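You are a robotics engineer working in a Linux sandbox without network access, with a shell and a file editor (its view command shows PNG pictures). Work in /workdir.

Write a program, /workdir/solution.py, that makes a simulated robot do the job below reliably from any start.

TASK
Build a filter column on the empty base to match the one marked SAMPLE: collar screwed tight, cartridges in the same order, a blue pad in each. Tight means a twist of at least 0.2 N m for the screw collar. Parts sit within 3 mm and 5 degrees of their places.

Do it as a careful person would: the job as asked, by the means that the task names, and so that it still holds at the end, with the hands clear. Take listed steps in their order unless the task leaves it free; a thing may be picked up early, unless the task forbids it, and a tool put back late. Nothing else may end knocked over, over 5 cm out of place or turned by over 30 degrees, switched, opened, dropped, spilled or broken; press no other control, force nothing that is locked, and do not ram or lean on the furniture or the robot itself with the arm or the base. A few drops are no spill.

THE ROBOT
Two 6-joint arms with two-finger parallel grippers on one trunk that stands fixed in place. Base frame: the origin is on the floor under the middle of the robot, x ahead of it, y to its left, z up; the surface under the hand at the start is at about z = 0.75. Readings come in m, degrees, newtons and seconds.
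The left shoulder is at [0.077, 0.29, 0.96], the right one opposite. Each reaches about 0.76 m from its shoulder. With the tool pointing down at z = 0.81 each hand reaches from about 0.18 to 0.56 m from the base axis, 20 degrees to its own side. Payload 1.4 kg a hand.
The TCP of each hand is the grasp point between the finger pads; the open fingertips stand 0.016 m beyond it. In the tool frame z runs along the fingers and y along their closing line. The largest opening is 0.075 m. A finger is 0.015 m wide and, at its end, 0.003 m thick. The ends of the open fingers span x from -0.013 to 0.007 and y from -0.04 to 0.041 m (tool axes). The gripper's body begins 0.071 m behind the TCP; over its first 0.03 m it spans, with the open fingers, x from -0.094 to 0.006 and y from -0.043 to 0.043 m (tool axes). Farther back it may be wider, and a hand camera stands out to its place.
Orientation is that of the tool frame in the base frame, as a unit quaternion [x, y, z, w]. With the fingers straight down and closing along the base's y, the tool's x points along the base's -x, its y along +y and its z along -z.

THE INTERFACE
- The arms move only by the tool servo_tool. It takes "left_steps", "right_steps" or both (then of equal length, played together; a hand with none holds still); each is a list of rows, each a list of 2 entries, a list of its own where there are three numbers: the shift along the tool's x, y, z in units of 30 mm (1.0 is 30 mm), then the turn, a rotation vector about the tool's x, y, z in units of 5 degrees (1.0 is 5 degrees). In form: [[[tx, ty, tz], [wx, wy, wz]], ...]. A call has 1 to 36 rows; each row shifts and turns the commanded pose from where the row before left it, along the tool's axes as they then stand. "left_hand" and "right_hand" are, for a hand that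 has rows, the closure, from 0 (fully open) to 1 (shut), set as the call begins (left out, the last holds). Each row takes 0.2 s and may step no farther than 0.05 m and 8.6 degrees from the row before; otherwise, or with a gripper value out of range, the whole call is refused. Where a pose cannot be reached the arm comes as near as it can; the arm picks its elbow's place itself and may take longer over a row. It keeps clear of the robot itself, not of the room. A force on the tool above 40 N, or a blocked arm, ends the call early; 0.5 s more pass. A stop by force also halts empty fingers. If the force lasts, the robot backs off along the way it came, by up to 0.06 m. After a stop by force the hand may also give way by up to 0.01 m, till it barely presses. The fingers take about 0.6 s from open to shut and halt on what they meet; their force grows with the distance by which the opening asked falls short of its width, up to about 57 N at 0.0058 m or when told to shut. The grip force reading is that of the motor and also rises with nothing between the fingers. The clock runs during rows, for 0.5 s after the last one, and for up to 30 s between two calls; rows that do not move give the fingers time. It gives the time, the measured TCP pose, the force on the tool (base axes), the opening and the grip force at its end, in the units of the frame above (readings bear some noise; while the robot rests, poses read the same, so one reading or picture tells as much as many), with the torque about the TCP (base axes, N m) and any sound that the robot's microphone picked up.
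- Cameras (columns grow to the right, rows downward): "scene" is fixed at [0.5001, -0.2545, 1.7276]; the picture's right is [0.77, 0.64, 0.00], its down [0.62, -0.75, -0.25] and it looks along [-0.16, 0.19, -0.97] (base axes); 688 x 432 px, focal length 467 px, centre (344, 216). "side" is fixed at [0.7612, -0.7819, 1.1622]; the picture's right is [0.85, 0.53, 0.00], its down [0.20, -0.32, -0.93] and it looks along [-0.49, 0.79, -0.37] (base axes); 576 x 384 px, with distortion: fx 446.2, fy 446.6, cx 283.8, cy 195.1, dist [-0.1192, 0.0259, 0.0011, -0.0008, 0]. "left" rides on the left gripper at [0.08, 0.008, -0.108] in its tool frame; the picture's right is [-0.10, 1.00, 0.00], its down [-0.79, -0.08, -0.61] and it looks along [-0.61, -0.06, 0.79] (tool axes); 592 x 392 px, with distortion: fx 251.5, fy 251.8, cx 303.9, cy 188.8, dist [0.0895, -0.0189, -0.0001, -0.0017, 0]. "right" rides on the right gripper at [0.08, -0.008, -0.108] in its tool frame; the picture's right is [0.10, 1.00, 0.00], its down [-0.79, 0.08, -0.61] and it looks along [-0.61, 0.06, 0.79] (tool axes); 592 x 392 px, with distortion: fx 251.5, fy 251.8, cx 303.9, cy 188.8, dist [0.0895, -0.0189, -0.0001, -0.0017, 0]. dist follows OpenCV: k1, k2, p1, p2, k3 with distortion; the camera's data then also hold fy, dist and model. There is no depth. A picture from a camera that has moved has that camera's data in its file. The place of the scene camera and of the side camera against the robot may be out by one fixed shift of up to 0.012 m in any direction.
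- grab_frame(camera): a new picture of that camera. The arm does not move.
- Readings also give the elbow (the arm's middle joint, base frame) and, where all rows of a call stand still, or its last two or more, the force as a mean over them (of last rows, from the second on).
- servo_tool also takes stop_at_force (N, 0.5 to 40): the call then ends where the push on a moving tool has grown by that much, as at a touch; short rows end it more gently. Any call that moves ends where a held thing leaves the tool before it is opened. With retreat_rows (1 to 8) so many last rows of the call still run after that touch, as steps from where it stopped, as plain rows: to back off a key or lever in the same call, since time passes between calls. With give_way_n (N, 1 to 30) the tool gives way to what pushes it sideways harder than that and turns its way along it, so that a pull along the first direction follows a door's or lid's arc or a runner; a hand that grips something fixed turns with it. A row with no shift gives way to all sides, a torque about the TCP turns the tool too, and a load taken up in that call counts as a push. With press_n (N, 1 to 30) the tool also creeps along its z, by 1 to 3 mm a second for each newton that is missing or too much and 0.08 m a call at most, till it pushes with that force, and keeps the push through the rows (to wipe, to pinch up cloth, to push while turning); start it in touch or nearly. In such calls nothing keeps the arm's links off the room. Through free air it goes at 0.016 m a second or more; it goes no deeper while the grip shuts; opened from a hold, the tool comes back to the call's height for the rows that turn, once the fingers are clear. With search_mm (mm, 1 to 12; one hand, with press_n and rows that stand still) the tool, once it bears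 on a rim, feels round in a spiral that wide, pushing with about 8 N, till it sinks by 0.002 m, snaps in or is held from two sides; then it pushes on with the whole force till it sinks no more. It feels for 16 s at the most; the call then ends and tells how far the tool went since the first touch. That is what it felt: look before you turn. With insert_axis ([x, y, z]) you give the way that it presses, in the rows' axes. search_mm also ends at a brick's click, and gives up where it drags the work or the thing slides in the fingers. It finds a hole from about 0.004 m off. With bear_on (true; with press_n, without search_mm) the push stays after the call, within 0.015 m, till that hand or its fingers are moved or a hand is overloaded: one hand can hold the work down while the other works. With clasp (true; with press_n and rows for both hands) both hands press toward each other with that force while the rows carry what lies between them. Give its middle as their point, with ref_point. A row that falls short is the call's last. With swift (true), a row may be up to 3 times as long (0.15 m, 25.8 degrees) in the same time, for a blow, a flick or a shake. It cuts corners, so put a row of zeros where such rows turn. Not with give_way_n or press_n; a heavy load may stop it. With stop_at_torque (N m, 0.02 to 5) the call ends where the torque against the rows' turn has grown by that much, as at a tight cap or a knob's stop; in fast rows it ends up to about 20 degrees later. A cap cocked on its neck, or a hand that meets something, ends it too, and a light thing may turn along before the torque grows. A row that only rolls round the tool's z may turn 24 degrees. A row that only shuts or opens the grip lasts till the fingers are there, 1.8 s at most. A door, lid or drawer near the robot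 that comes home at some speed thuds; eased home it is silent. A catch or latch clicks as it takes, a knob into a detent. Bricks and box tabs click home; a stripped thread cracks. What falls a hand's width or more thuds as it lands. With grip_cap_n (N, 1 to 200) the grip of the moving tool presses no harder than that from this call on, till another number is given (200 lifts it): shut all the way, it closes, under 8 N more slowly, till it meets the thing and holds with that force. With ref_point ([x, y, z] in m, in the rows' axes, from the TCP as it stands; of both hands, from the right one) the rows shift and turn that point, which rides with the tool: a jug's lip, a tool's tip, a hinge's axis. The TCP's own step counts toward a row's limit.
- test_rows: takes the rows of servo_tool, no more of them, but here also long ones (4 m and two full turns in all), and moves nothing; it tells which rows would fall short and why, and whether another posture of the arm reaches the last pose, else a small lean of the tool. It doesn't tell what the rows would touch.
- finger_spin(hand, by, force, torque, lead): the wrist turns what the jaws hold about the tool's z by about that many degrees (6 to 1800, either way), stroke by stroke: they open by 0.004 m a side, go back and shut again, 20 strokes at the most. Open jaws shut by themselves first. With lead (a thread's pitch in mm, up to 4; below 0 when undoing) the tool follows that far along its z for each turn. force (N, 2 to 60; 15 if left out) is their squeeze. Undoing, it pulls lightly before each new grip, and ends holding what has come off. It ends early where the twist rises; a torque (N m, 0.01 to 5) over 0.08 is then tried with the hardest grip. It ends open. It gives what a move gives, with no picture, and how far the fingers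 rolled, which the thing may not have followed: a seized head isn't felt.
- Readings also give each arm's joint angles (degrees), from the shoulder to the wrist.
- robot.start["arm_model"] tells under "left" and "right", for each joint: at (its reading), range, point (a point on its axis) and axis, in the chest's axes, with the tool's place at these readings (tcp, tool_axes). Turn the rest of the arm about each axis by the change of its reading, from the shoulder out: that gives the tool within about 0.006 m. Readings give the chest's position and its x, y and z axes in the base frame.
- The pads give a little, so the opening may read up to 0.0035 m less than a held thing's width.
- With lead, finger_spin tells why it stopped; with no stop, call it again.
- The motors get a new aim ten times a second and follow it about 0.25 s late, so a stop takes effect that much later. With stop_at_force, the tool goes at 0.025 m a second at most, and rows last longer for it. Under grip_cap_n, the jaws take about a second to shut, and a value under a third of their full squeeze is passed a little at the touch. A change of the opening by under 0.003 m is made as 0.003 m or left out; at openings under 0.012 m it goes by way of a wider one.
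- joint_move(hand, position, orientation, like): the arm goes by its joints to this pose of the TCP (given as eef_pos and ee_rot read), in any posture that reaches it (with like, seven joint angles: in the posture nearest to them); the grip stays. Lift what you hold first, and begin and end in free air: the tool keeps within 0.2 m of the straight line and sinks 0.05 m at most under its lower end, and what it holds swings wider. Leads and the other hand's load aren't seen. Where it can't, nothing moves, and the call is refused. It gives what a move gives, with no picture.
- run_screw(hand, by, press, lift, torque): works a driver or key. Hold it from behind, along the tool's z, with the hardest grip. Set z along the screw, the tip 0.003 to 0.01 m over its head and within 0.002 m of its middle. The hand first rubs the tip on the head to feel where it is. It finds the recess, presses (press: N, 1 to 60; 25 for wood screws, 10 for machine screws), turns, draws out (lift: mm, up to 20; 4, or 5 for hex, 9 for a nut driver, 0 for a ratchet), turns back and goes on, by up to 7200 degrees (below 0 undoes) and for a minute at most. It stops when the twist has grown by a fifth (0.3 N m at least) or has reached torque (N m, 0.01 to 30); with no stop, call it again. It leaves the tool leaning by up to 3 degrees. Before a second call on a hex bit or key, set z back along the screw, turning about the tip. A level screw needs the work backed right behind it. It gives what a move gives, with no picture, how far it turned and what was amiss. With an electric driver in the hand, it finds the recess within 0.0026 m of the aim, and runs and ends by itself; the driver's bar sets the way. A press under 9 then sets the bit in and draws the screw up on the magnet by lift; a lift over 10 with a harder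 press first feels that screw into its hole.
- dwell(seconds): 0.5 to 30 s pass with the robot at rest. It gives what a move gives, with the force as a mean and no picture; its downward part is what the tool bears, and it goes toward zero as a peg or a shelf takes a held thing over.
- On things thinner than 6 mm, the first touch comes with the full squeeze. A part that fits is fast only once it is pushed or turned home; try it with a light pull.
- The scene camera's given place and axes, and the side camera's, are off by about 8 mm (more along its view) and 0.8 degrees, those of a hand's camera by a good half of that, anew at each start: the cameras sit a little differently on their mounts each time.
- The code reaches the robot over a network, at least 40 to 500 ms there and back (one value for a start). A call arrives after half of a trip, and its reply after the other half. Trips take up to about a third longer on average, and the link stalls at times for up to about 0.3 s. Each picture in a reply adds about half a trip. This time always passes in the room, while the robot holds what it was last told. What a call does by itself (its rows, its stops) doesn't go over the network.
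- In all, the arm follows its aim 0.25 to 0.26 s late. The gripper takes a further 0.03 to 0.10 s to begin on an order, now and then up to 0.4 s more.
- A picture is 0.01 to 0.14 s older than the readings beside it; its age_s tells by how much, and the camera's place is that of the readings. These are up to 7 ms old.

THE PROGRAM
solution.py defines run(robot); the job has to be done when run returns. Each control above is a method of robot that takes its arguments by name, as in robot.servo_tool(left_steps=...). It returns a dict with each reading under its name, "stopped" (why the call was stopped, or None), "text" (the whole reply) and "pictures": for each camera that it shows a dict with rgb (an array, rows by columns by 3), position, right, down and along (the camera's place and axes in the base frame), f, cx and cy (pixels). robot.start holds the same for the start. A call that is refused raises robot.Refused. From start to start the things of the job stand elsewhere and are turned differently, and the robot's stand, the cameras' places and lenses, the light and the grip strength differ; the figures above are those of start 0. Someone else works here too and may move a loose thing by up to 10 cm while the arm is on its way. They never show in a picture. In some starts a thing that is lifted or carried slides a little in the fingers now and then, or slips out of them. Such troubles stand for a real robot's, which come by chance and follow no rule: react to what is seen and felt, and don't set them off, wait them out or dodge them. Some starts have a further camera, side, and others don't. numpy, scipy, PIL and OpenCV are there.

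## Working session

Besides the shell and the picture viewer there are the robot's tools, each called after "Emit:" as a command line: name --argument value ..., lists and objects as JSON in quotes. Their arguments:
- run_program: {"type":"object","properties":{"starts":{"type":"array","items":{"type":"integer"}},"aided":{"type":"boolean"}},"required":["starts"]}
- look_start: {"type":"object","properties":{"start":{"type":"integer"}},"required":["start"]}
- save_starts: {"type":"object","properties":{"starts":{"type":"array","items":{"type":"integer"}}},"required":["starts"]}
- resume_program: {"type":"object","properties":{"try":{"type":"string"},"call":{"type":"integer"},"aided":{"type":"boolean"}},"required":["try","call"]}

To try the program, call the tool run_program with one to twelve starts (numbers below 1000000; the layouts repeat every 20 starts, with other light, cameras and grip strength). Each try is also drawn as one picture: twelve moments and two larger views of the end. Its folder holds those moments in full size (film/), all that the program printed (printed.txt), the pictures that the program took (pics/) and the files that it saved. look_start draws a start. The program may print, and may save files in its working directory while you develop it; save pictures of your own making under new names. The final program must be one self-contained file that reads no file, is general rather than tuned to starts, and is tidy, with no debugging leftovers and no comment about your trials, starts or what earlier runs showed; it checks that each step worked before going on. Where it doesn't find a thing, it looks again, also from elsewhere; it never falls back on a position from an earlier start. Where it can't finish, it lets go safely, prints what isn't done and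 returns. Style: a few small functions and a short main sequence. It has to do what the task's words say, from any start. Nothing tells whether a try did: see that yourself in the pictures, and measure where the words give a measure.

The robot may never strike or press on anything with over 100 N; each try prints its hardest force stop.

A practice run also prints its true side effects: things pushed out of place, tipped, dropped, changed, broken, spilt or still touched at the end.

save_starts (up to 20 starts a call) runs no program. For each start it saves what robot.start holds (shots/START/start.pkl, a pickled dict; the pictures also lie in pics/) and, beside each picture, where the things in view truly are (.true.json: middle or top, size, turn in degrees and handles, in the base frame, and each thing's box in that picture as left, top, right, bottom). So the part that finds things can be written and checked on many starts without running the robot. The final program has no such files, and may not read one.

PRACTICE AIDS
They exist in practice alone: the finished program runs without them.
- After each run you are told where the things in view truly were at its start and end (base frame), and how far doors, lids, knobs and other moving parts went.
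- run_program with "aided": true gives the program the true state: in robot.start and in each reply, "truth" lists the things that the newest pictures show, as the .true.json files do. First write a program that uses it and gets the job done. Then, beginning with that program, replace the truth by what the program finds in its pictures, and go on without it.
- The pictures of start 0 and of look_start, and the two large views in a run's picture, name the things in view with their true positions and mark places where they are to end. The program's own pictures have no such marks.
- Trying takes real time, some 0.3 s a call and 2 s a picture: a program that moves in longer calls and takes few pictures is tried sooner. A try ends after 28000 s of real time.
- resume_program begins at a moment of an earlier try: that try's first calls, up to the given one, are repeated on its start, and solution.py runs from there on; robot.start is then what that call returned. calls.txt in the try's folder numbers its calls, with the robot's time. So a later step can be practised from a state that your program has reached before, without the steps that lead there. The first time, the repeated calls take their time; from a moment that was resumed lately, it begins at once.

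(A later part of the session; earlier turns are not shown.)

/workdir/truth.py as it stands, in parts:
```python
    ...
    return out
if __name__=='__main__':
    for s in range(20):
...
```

View /tmp/samples.png

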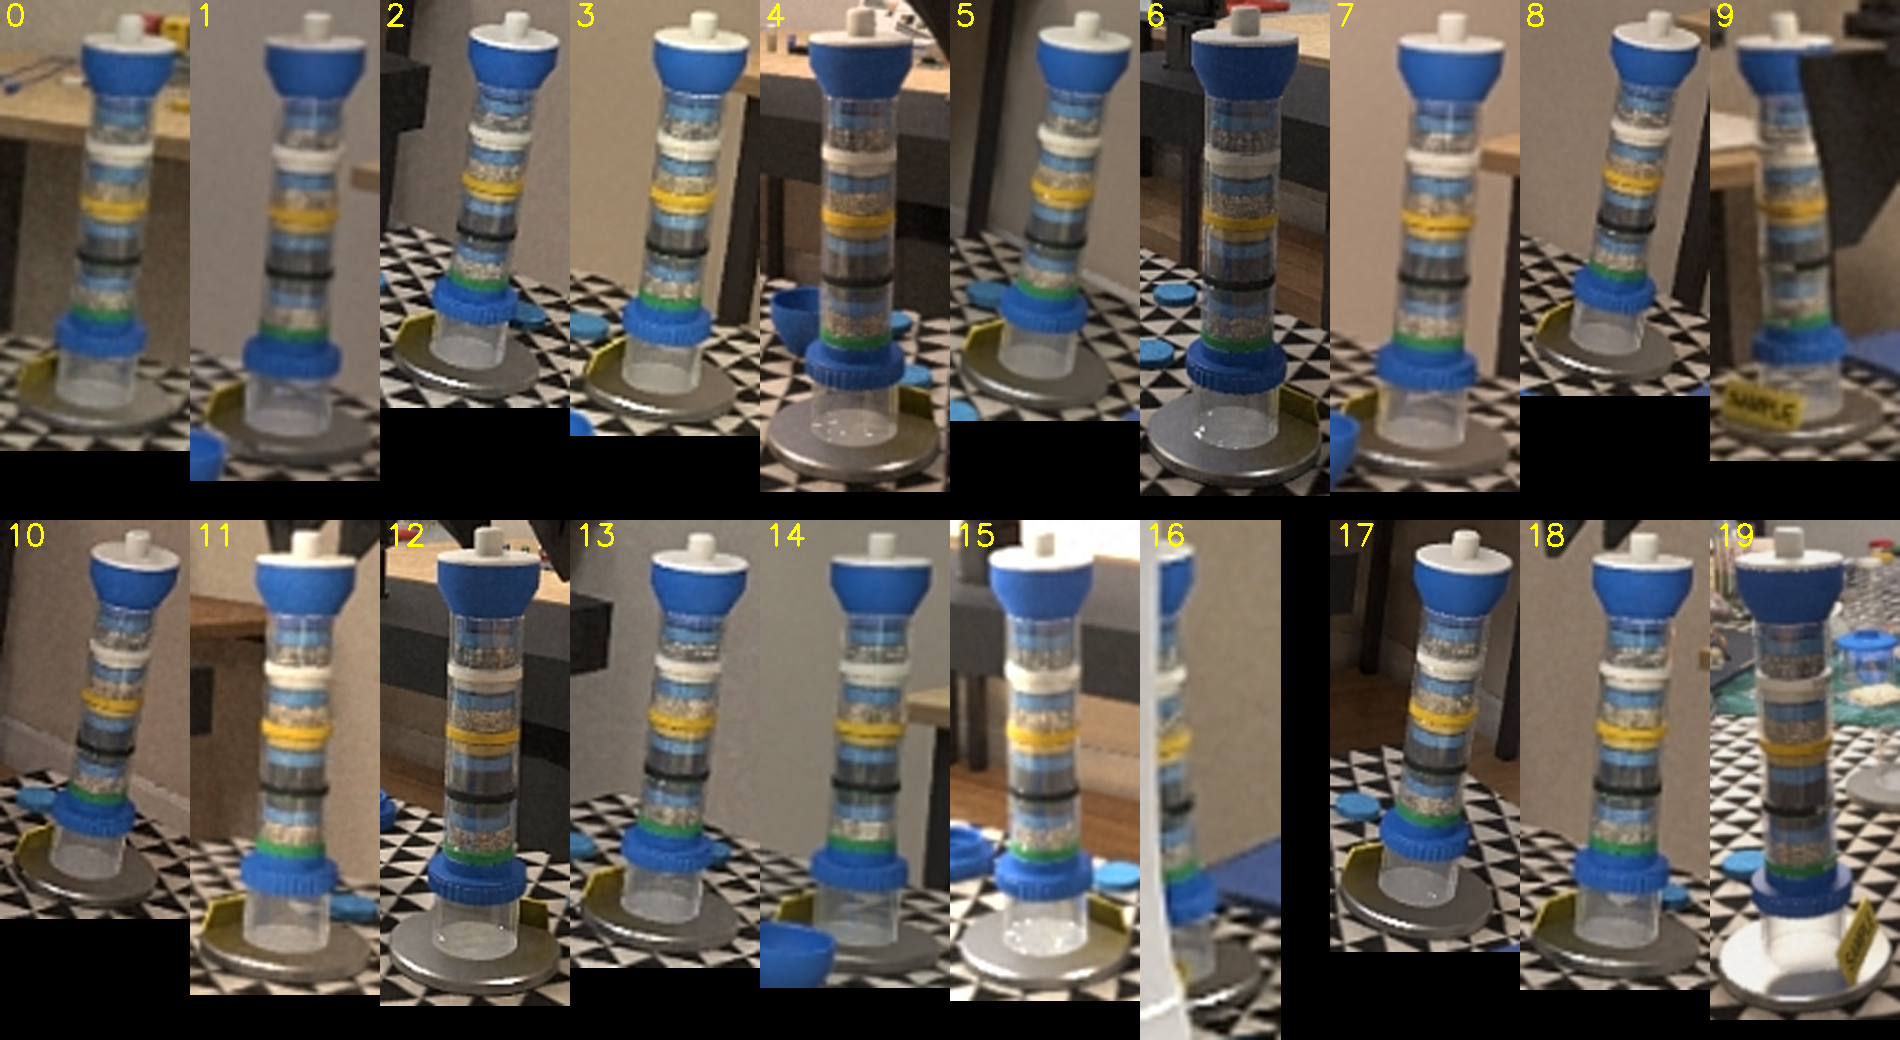

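View /tmp/m_side_0.png

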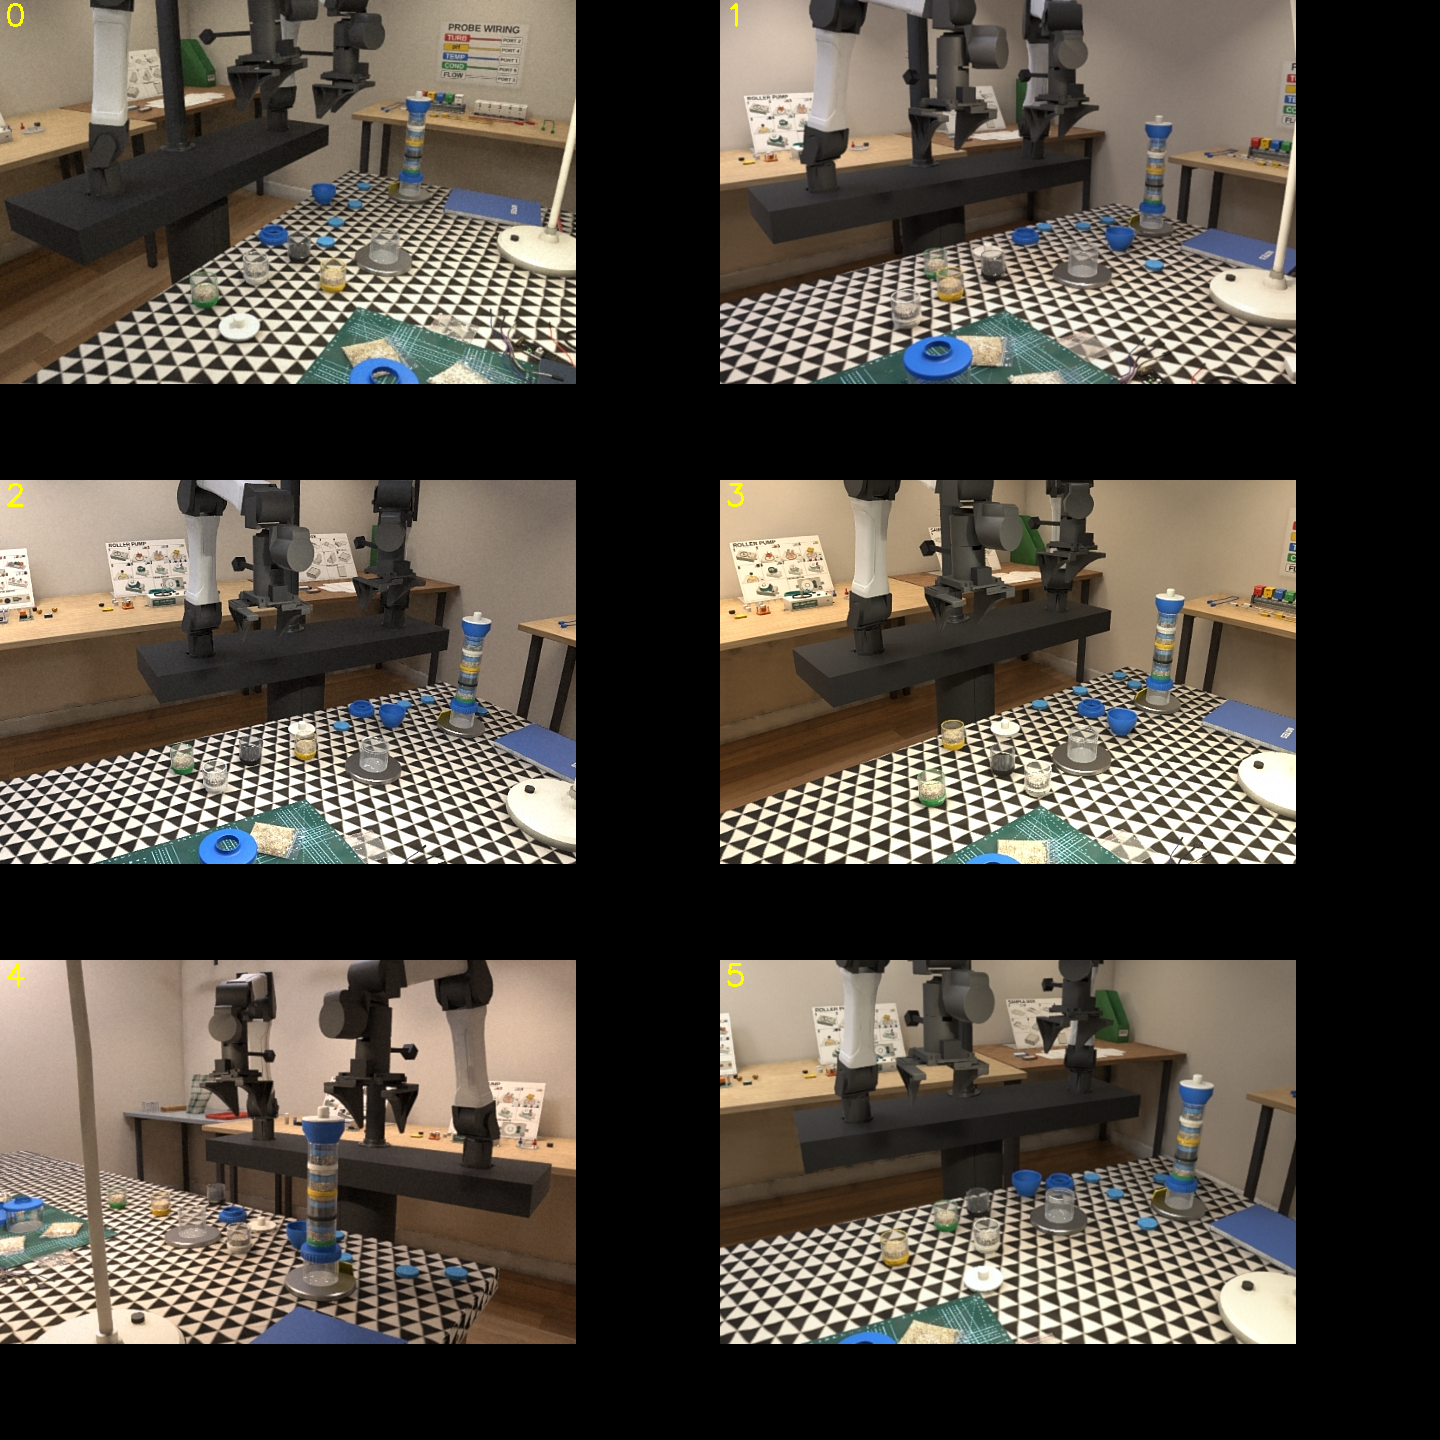

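```bash
mkdir -p /workdir/dev && cd /workdir/dev; cat > lib0.py <<'E'
import numpy as np, cv2, pickle, time
from scipy.spatial.transform import Rotation as Rot
np.set_printoptions(precision=4, suppress=True, linewidth=200)

def pose(R, p):
    T = np.eye(4); T[:3,:3] = R; T[:3,3] = p
    return T
def rotv(v): return cv2.Rodrigues(np.asarray(v,float))[0]
def logv(R): return Rot.from_matrix(R).as_rotvec()
def tool_R(yaw, pitch):
    return rotv([0,0,np.radians(yaw)]) @ rotv([0,-np.radians(pitch),0]) @ np.diag([-1.,1,-1])
def read_pose(r, h): return pose(Rot.from_quat(r[h+'_ee_rot']).as_matrix(), r[h+'_eef_pos'])
def rows_between(A, B, step=0.03, turn=6.0, n=None):
    w = logv(A[:3,:3].T @ B[:3,:3]); d = B[:3,3]-A[:3,3]
    n = n or max(1, int(np.ceil(max(np.linalg.norm(d)/step, np.degrees(np.linalg.norm(w))/turn))))
    rows=[]
    for i in range(n):
        R = A[:3,:3] @ rotv(w*i/n)
        rows.append([(R.T@d/n/0.03).tolist(), (np.degrees(w)/n/5).tolist()])
    return rows
ZERO=[[0,0,0],[0,0,0]]
class Bot:
    def __init__(s, robot):
        s.robot=robot; s.last=robot.start; s.cmd={h:read_pose(robot.start,h) for h in ('left','right')}; s.log=[]
    def rec(s, tag, r):
        s.log.append((tag, {k:v for k,v in r.items()}, {h:s.cmd[h].copy() for h in s.cmd}))
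    def move(s, h, T, hold=0, step=0.03, turn=6.0, n=None, hand=None, **kw):
        rows = rows_between(s.cmd[h], T, step, turn, n)+[ZERO]*hold
        if hand is not None: kw[h+'_hand']=hand
        for i in range(0,len(rows),36):
            r = s.robot.servo_tool(**{h+'_steps':rows[i:i+36]}, **kw)
            if r['stopped']: print('STOPPED', r['stopped']); break
        s.cmd[h]=T.copy(); s.last=r; s.rec('move',r)
        M=read_pose(r,h)
        print(f"t={r['t']:.1f}", h,'cmd',T[:3,3],'err mm',(M[:3,3]-T[:3,3])*1000,'deg',np.degrees(logv(M[:3,:3]@T[:3,:3].T)),'F',r[h+'_contact_force'],'gap',r[h+'_finger_gap'], list(r.get('pictures',{})))
        return r
    def snap(s, cam):
        r=s.robot.grab_frame(camera=cam); s.rec('snap',r); return r
    def save(s): pickle.dump(s.log, open('log.pkl','wb'))
E
cat > e1.py <<'E'
def run(robot):
    b=Bot(robot)
    print([a for a in dir(robot) if not a.startswith('_')])
    r=b.move('right', pose(tool_R(0,0),[0.30,-0.12,0.88]),hold=2); print(r['text'])
    r=b.snap('right'); print(r['text'], list(r))
    r=b.move('right', pose(tool_R(0,0),[0.33,-0.12,0.84]),hold=2); b.snap('right')
    r=b.move('right', pose(tool_R(0,0),[0.38,-0.21,0.84]),hold=2); b.snap('right')
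    r=b.move('right', pose(tool_R(0,20),[0.38,-0.30,0.84]),hold=2); b.snap('right')
    r=b.move('right', pose(tool_R(20,30),[0.52,-0.09,0.87]),hold=2); b.snap('right')
    r=b.move('left', pose(tool_R(20,30),[0.36,0.20,0.97]),hold=2); b.snap('left')
    r=b.move('left', pose(tool_R(20,30),[0.38,0.21,0.87]),hold=2); b.snap('left')
    b.save()
E
cat lib0.py e1.py > ../solution.py
```

```text
(no output)
```

Emit:
run_program --starts '[0]' --aided true

```text
start 0: the program ran to its end; ended at 15 s after 14 calls; force stops 0; side effects: none; picture: runs/002_start0/film.png
truly, at the start (base frame, m): column base middle [0.541, -0.086, 0.778], turned 68.0 degrees; quartz cartridge middle [0.351, -0.353, 0.772], turned 175.0 degrees; strainer pad middle [0.42, -0.079, 0.754], turned -40.0 degrees; carbon cartridge middle [0.406, -0.158, 0.772], turned -71.0 degrees; strainer pad middle [0.397, 0.012, 0.754], turned -170.0 degrees; porcelain cartridge middle [0.5, -0.211, 0.772], turned 151.0 degrees; strainer pad middle [0.362, 0.249, 0.754], turned -1.0 degrees; granite cartridge middle [0.38, -0.257, 0.772], turned 110.0 degrees; strainer pad middle [0.391, 0.125, 0.754], turned 50.0 degrees; filling hopper middle [0.316, 0.109, 0.769], turned -104.0 degrees; dust cover middle [0.437, -0.379, 0.762], turned 11.0 degrees; screw collar middle [0.322, -0.116, 0.761], turned -96.0 degrees; sample column middle [0.482, 0.254, 0.88], turned -116.0 degrees
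truly, at the end (base frame, m): column base middle [0.541, -0.086, 0.778], turned 68.0 degrees; quartz cartridge middle [0.351, -0.353, 0.772], turned 175.0 degrees; strainer pad middle [0.42, -0.079, 0.754], turned -40.0 degrees; carbon cartridge middle [0.406, -0.158, 0.772], turned -71.0 degrees; strainer pad middle [0.397, 0.012, 0.754], turned -170.0 degrees; porcelain cartridge middle [0.5, -0.211, 0.772], turned 151.0 degrees; strainer pad middle [0.362, 0.249, 0.754], turned -1.0 degrees; granite cartridge middle [0.38, -0.257, 0.772], turned 110.0 degrees; strainer pad middle [0.391, 0.125, 0.754], turned 50.0 degrees; filling hopper middle [0.316, 0.109, 0.769], turned -104.0 degrees; dust cover middle [0.437, -0.379, 0.762], turned 11.0 degrees; screw collar middle [0.322, -0.116, 0.761], turned -96.0 degrees; sample column middle [0.482, 0.254, 0.88], turned -116.0 degrees; small bag middle [0.7, -0.217, 0.753], turned -94.0 degrees; one-pin jumper connector middle [0.741, -0.148, 0.751], turned 103.0 degrees; three-pin jumper connector middle [0.762, -0.137, 0.751], turned 91.0 degrees
['Refused', 'start']
t=2.0 right cmd [ 0.3  -0.12  0.88] err mm [-3.4  3.1  7.8] deg [ 0.8021 -0.5729 -0.2292] F [0.1, 1.0, 3.5] gap 0.075 []
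t: 2.0
left_eef_pos: [0.3026, 0.1367, 0.9699]
left_ee_rot: [0.006, 1.0, -0.006, 0.0]
left_contact_force: [0.5, 0.0, 1.3]
left_mean force: [0.41, 0.16, 0.04]
left_torque: [0.01, 0.04, 0.0]
left_finger_gap: 0.075
left_finger_force: 0.2
left_joint angles: [29.5, 12.4, 0.0, 93.1, 74.2, 89.4, 28.8]
left_elbow: [0.1269, 0.2621, 1.2182]
right_eef_pos: [0.2966, -0.1169, 0.8878]
right_ee_rot: [0.002, 1.0, 0.007, 0.005]
right_contact_force: [0.1, 1.0, 3.5]
right_mean force: [-0.08, 1.16, 2.76]
right_torque: [0.03, 0.12, -0.09]
right_finger_gap: 0.075
right_finger_force: 0.1
right_joint angles: [32.9, 16.2, 0.0, 107.2, 55.6, 89.7, 33.1]
right_elbow: [0.139, -0.2489, 1.2141]
right joints allow a turn about the tool's z of: [80.0, -160.0]
chest position: [0.0001, -0.0, 0.9599]
chest axes: [[1.0, 0.0, 0.0], [0.0, 1.0, 0.0], [0.0, 0.0, 1.0]]
taken ['stopped', 'text', 'taken', 'truth', 'pictures']
t=3.5 right cmd [ 0.33 -0.12  0.84] err mm [-8.4 -2.   3. ] deg [-0.1146  0.573  -0.2292] F [-5.8, -2.7, 0.3] gap 0.075 []
t=5.4 right cmd [ 0.38 -0.21  0.84] err mm [ 0.6 -0.1  3.5] deg [ 0.2292 -0.9167 -0.3438] F [-8.4, -1.6, 0.2] gap 0.075 []
t=7.4 right cmd [ 0.38 -0.3   0.84] err mm [-1.7  0.1 -2.6] deg [-0.4115  1.3579 -0.3052] F [6.6, 0.6, -1.1] gap 0.075 []
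t=10.3 right cmd [ 0.52 -0.09  0.87] err mm [1.6 1.2 5.7] deg [ 1.1403 -1.034   0.057 ] F [-8.3, -4.4, -0.3] gap 0.075 []
t=12.8 left cmd [0.36 0.2  0.97] err mm [ 0.5 -1.7  0.9] deg [-0.0087  1.1106 -1.1149] F [5.2, -4.3, 3.3] gap 0.075 []
t=14.8 left cmd [0.38 0.21 0.87] err mm [ 2.2 -1.8  7.8] deg [-0.0984 -0.7721  0.4495] F [-1.1, -1.9, 2.5] gap 0.075 []
```

```bash
cd /workdir; ls -R runs/002_start0 | head -50; cat runs/002_start0/calls.txt | cut -c1-200; cat > dev/mont.py <<'E'
import sys,cv2,numpy as np
def mont(files,out,cols=2,k=1.0,labels=None):
    ims=[cv2.imread(f) if isinstance(f,str) else f for f in files]
    ims=[cv2.resize(i,None,fx=k,fy=k,interpolation=cv2.INTER_CUBIC if k>1 else cv2.INTER_AREA) for i in ims]
    H=max(i.shape[0] for i in ims);W=max(i.shape[1] for i in ims)
    rows=(len(ims)+cols-1)//cols
    c=np.zeros((rows*H,cols*W,3),np.uint8)
    for n,i in enumerate(ims):
        y,x=n//cols*H,n%cols*W
        c[y:y+i.shape[0],x:x+i.shape[1]]=i
        l=labels[n] if labels else (files[n].split('/')[-1] if isinstance(files[n],str) else str(n))
        cv2.putText(c,str(l),(x+4,y+16),0,.5,(0,0,0),3);cv2.putText(c,str(l),(x+4,y+16),0,.5,(0,255,255),1)
    cv2.imwrite(out,c)
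if __name__=='__main__':
    mont(sys.argv[3:],'/tmp/m.png',int(sys.argv[1]),float(sys.argv[2]))
E
python3 dev/mont.py 2 1.5 $(ls runs/002_start0/pics/*.png | tail -6)
```

```text
runs/002_start0:
calls.txt
film
film.png
log.pkl
pics
printed.txt
solution.py

runs/002_start0/film:
00_0s.png
01_0s.png
02_5s.png
03_5s.png
04_5s.png
05_5s.png
06_13s.png
07_13s.png
08_13s.png
09_13s.png
10_15s.png
11_15s.png

runs/002_start0/pics:
000_left.json
000_left.png
000_right.json
000_right.png
000_scene.json
000_scene.png
000_side.json
000_side.png
002_right.json
002_right.png
004_right.json
004_right.png
007_right.json
007_right.png
009_right.json
009_right.png
011_right.json
011_right.png
014_left.json
014_left.png
016_left.json
016_left.png
1 2.0 s servo_tool
2 2.1 s grab_frame
3 3.5 s servo_tool
4 3.6 s grab_frame
5 5.4 s servo_tool
6 5.5 s grab_frame
7 7.4 s servo_tool
8 7.5 s grab_frame
9 10.3 s servo_tool
10 10.4 s grab_frame
11 12.8 s servo_tool
12 12.9 s grab_frame
13 14.8 s servo_tool
14 14.8 s grab_frame
```

View /tmp/m.png

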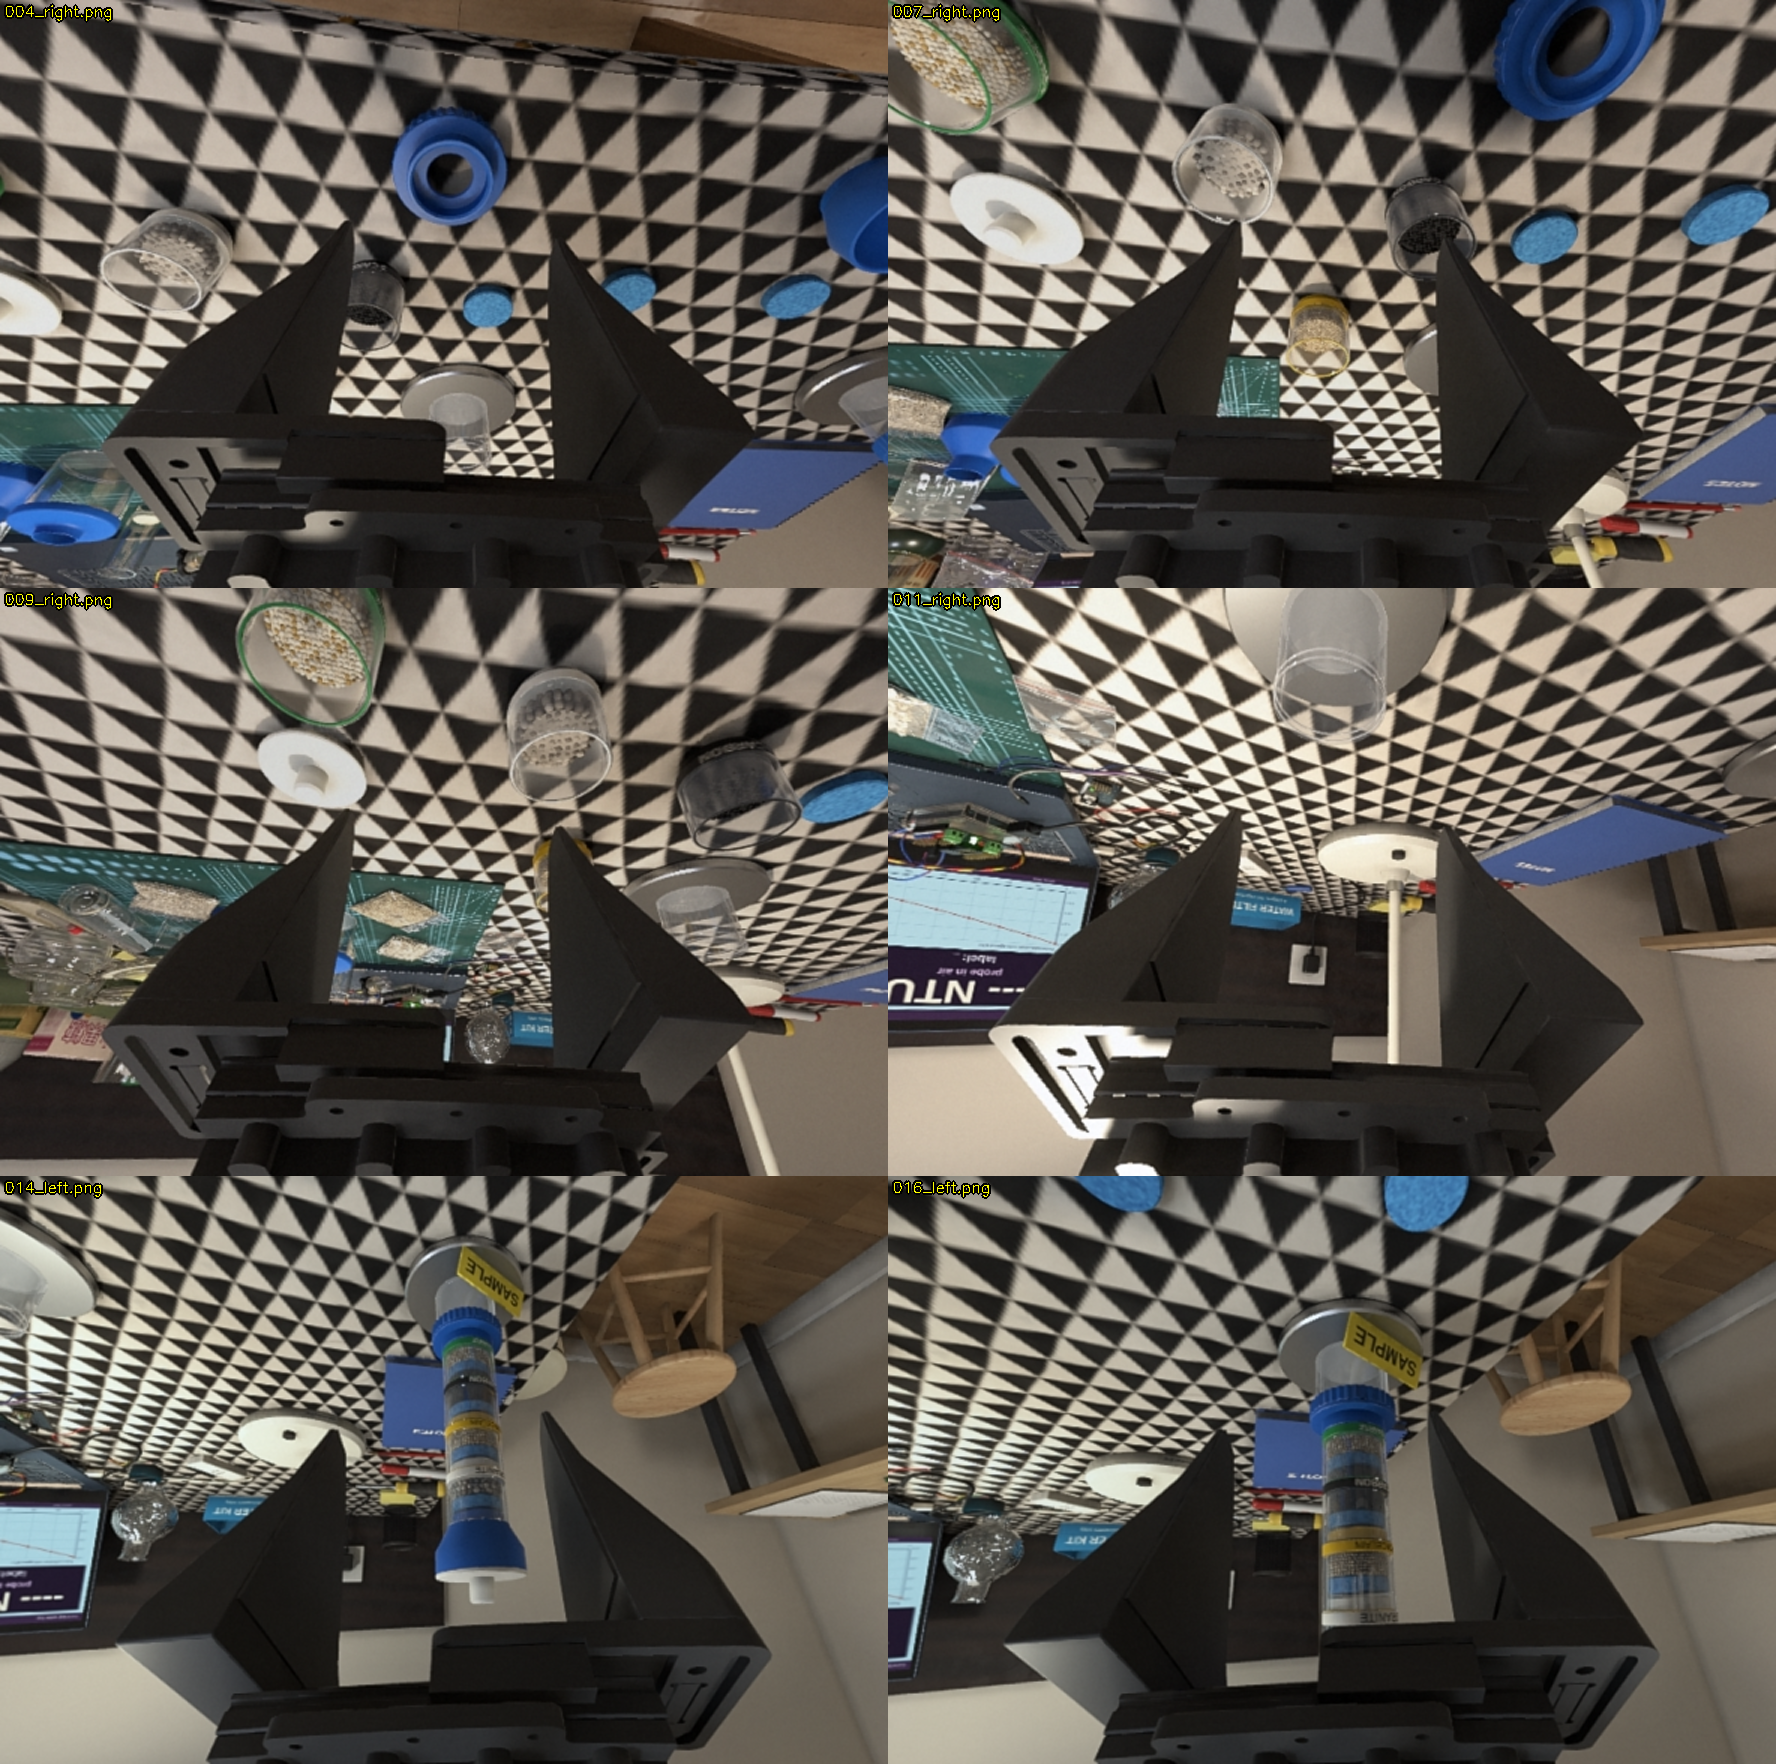

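```bash
cd /workdir/dev; cat > vis0.py <<'E'
import numpy as np, cv2, pickle, json
from lib0 import *
def load(s): return pickle.load(open(f'/workdir/shots/{s}/start.pkl','rb'))
def camT(p):
    R=np.array([p['right'],p['down'],p['along']]).T
    u,_,v=np.linalg.svd(R); return pose(u@v,p['position'])
def proj(p,T,X):
    Xc=(np.asarray(X)-T[:3,3])@T[:3,:3]
    x,y=Xc[...,0]/Xc[...,2],Xc[...,1]/Xc[...,2]
    k1,k2,p1,p2,k3=p.get('dist',np.zeros(5)); r2=x*x+y*y; g=1+r2*(k1+r2*(k2+r2*k3))
    xd=x*g+2*p1*x*y+p2*(r2+2*x*x); yd=y*g+p1*(r2+2*y*y)+2*p2*x*y
    return np.stack([p['f']*xd+p['cx'],p.get('fy',p['f'])*yd+p['cy']],-1)
def ortho(p,T,x0=.2,x1=.85,y0=-.6,y1=.5,res=.001,z=.75):
    xs=np.arange(x1,x0,-res); ys=np.arange(y1,y0,-res)
    X=np.stack(list(np.meshgrid(xs,ys,indexing='ij'))+[np.full((len(xs),len(ys)),z)],-1)
    uv=proj(p,T,X).astype(np.float32)
    return cv2.remap(p['rgb'],uv[...,0],uv[...,1],cv2.INTER_CUBIC)
E
python3 - <<'E'
from vis0 import *
from mont import mont
ims=[]
for s in (0,8,11,17):
    p=load(s)['pictures']['scene']; ims.append(ortho(p,camT(p))[:,:,::-1].copy())
mont(ims,'/tmp/m.png',2,.85,labels=[0,8,11,17])
E
```

```text
(no output)
```

View /tmp/m.png

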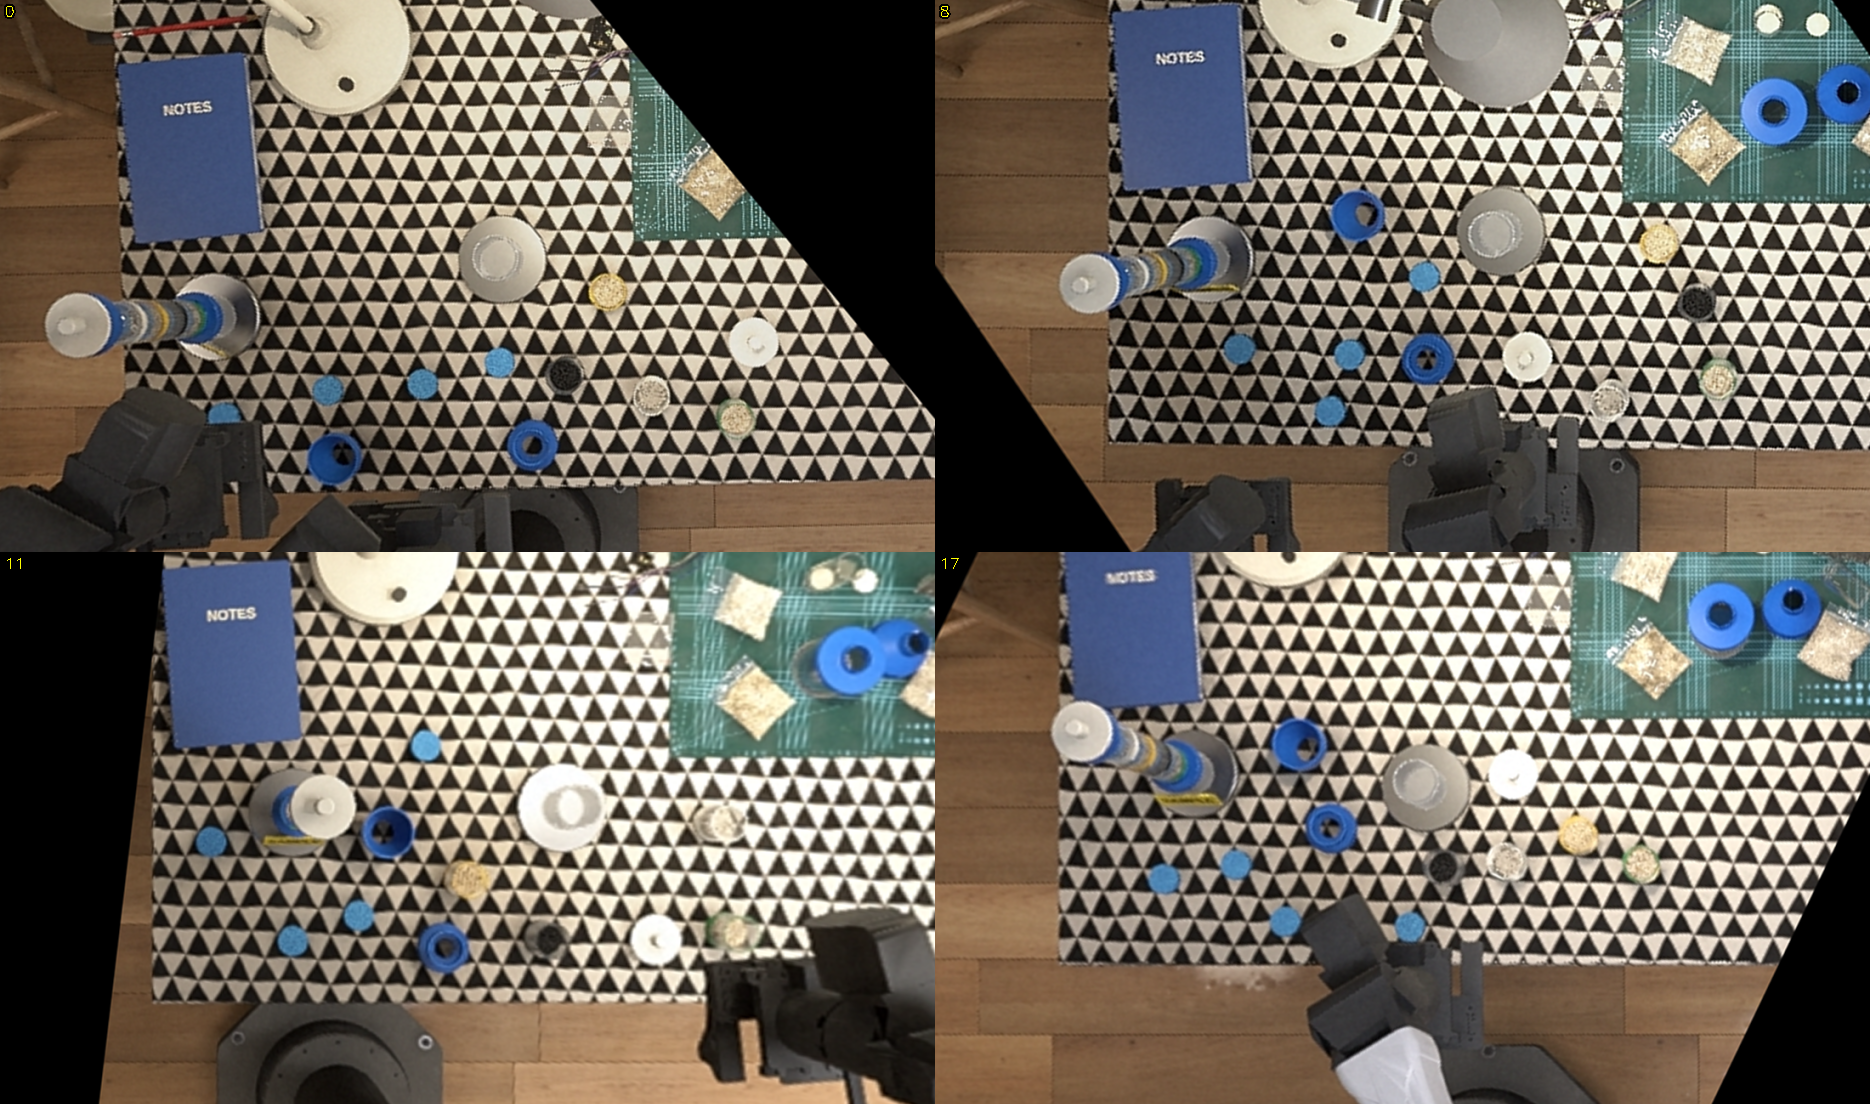

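```bash
cd /workdir/dev; cat >> lib0.py <<'E'

def screw(axis, point, q):
    K = np.array([[0,-axis[2],axis[1]],[axis[2],0,-axis[0]],[-axis[1],axis[0],0]])
    q = np.asarray(q)[...,None,None]
    R = np.eye(3)+np.sin(q)*K+(1-np.cos(q))*(K@K)
    T = np.zeros(R.shape[:-2]+(4,4)); T[...,:3,:3]=R; T[...,:3,3]=point-R@point; T[...,3,3]=1
    return T
class Kin:
    J=[0,1,3,4,5,6]
    def __init__(s,start,h):
        m=start['arm_model'][h]; C=pose(np.array(start['chest axes']).T,start['chest position'])
        s.axis=np.array(m['axis'])[s.J]@C[:3,:3].T; s.axis/=np.linalg.norm(s.axis,axis=1)[:,None]
        s.point=np.array(m['point'])[s.J]@C[:3,:3].T+C[:3,3]
        s.q0=np.radians(m['at'])[s.J]; s.range=np.radians(m['range'])[s.J]
        u,_,v=np.linalg.svd(np.array(m['tool_axes']).T); s.T0=C@pose(u@v,m['tcp'])
    def chain(s,q):
        q=np.asarray(q); T=np.eye(4); out=[]
        for i in range(6):
            T=T@screw(s.axis[i],s.point[i],q[...,i]-s.q0[i]); out.append(T)
        return out
    def fk(s,q): return s.chain(q)[-1]@s.T0
    def fkj(s,q):
        ch=s.chain(q); T=ch[-1]@s.T0
        a=np.stack([c[...,:3,:3]@s.axis[i] for i,c in enumerate(ch)],-2)
        p=np.stack([c[...,:3,:3]@s.point[i]+c[...,:3,3] for i,c in enumerate(ch)],-2)
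        return T,np.swapaxes(np.concatenate([np.cross(a,T[...,None,:3,3]-p),a],-1),-1,-2),p
    def ik(s,T,q=None,it=25):
        T=np.asarray(T); q=np.broadcast_to(s.q0 if q is None else q,T.shape[:-2]+(6,)).copy()
        W=np.array([1,1,1,.2,.2,.2])
        for k in range(it):
            F,J,_=s.fkj(q)
            e=np.concatenate([T[...,:3,3]-F[...,:3,3],Rot.from_matrix((T[...,:3,:3]@np.swapaxes(F[...,:3,:3],-1,-2)).reshape(-1,3,3)).as_rotvec().reshape(T.shape[:-2]+(3,))],-1)*W
            if np.abs(e).max()<1e-6: break
            J=J*W[:,None]; Jt=np.swapaxes(J,-1,-2)
            d=np.linalg.solve(Jt@J+1e-5*np.eye(6),Jt@e[...,None])[...,0]
            d*=np.minimum(1,.4/np.maximum(np.abs(d).max(-1,keepdims=True),1e-9))
            q=np.clip(q+d,s.range[:,0],s.range[:,1])
        return q,np.linalg.norm(e,axis=-1)
def joints(r,h): return np.radians(r[h+'_joint angles'])[Kin.J]
E
python3 - <<'E'
from vis0 import *
L=pickle.load(open('../runs/002_start0/log.pkl','rb')); st=load(0)
for h in ('right','left'):
    K=Kin(st,h)
    for tag,r,cmd in L:
        if tag!='move': continue
        q=joints(r,h); M=read_pose(r,h); F=K.fk(q)
        qc,e=K.ik(cmd[h],q)
        print(h,(F[:3,3]-M[:3,3])*1000,np.degrees(logv(F[:3,:3]@M[:3,:3].T)).round(2),np.degrees(q-qc).round(2))
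K=Kin(st,'right')
T,J,p=K.fkj(np.radians([0,0,90,0,90,0])); print(T,p)
E
cat > e2.py <<'E'
def run(robot):
    b=Bot(robot); rng=np.random.default_rng(1)
    K={h:Kin(robot.start,h) for h in ('left','right')}
    b.rec('start',robot.start)
    b.move('right', pose(tool_R(-60,0),[0.16,-0.55,0.98]),hold=2)
    b.move('left', pose(tool_R(-30,0),[0.22,0.25,1.0]),hold=2)
    b.move('left', pose(tool_R(60,0),[0.16,0.55,0.98]),hold=2)
    b.snap('scene'); b.snap('side')
    b.move('right', pose(tool_R(0,0),[0.35,-0.3,0.95]),hold=2); b.snap('right')
    n=0
    while n<45:
        p=np.array([rng.uniform(.33,.62),rng.uniform(-.42,-.05),rng.uniform(.87,1.02)])
        az=np.degrees(np.arctan2(p[1]+.3,p[0]-.06))
        T=pose(tool_R(az+rng.uniform(-50,50),rng.uniform(0,40)),p)
        q,e=K['right'].ik(T)
        if e>1e-4 or np.degrees(q[2])<25 or abs(np.degrees(q[3]))>83: continue
        b.move('right',T,hold=2); b.snap('right'); n+=1
    b.move('right', pose(tool_R(20,25),[0.5,-0.15,0.9]),hold=2); b.snap('right')
    for ax in range(3):
        for d in [1]*5+[-1]*10+[1]*5:
            T=b.cmd['right'].copy(); T[ax,3]+=d*.002
            b.move('right',T,hold=1)
            if d==1 and ax==0: b.snap('right')
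    b.save()
E
cat lib0.py e2.py > ../solution.py
```

```text
right [ 0.6406 -0.0603  0.0393] [ 0.   -0.11  0.02] [ 0.52 -1.65  0.17  0.47 -0.3   0.73]
right [ 0.1067  0.2806 -0.1284] [0.13 0.   0.02] [ 0.26 -1.41  1.51  0.39 -0.3   0.47]
right [-0.053  -0.0431 -0.2139] [-0.    0.04 -0.16] [-0.1  -1.04  0.62 -0.49 -0.    0.41]
right [ 0.4712 -0.4736 -0.1491] [-0.02  0.03 -0.08] [ 0.19  1.14 -0.92  1.17  0.6   0.4 ]
right [ 0.2756 -0.2605  0.4228] [-0.01 -0.1  -0.02] [-0.19 -1.13  0.94 -1.31 -0.59  0.08]
right [ 0.1621 -0.6866 -0.5249] [-0.04  0.08 -0.03] [-0.19 -1.03  0.94 -1.31 -0.49  0.08]
right [ 0.0621 -0.7866 -0.5249] [-0.04  0.08 -0.03] [-0.19 -1.03  0.94 -1.31 -0.49  0.08]
left [-0.0429 -0.2314 -0.0827] [ 0.02  0.03 -0.02] [ 0.04  0.05 -0.04  0.02  0.    0.03]
left [-0.0429 -0.2314 -0.0827] [ 0.02  0.03 -0.02] [ 0.04  0.05 -0.04  0.02  0.    0.03]
left [-0.0429 -0.2314 -0.0827] [ 0.02  0.03 -0.02] [ 0.04  0.05 -0.04  0.02  0.    0.03]
left [-0.0429 -0.2314 -0.0827] [ 0.02  0.03 -0.02] [ 0.04  0.05 -0.04  0.02  0.    0.03]
left [-0.0429 -0.2314 -0.0827] [ 0.02  0.03 -0.02] [ 0.04  0.05 -0.04  0.02  0.    0.03]
left [ 0.0012  0.1391 -0.2175] [0.04 0.04 0.01] [-0.13  0.94 -1.3   1.06 -0.88 -1.04]
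left [ 0.0931  0.2102 -0.1496] [0.03 0.01 0.09] [ 0.31 -0.68 -1.    1.18  0.53  0.73]
[[ 0.0001  0.0001  1.      0.5654]
 [-0.0001  1.     -0.0001 -0.3001]
 [-1.     -0.0001  0.0001  1.2399]
 [ 0.      0.      0.      1.    ]] [[ 0.06   -0.3     0.919 ]
 [ 0.08   -0.3     0.9599]
 [ 0.08   -0.3     1.2239]
 [ 0.325  -0.3001  1.2839]
 [ 0.399  -0.3001  1.3234]
 [ 0.4343 -0.3001  1.2839]]
```

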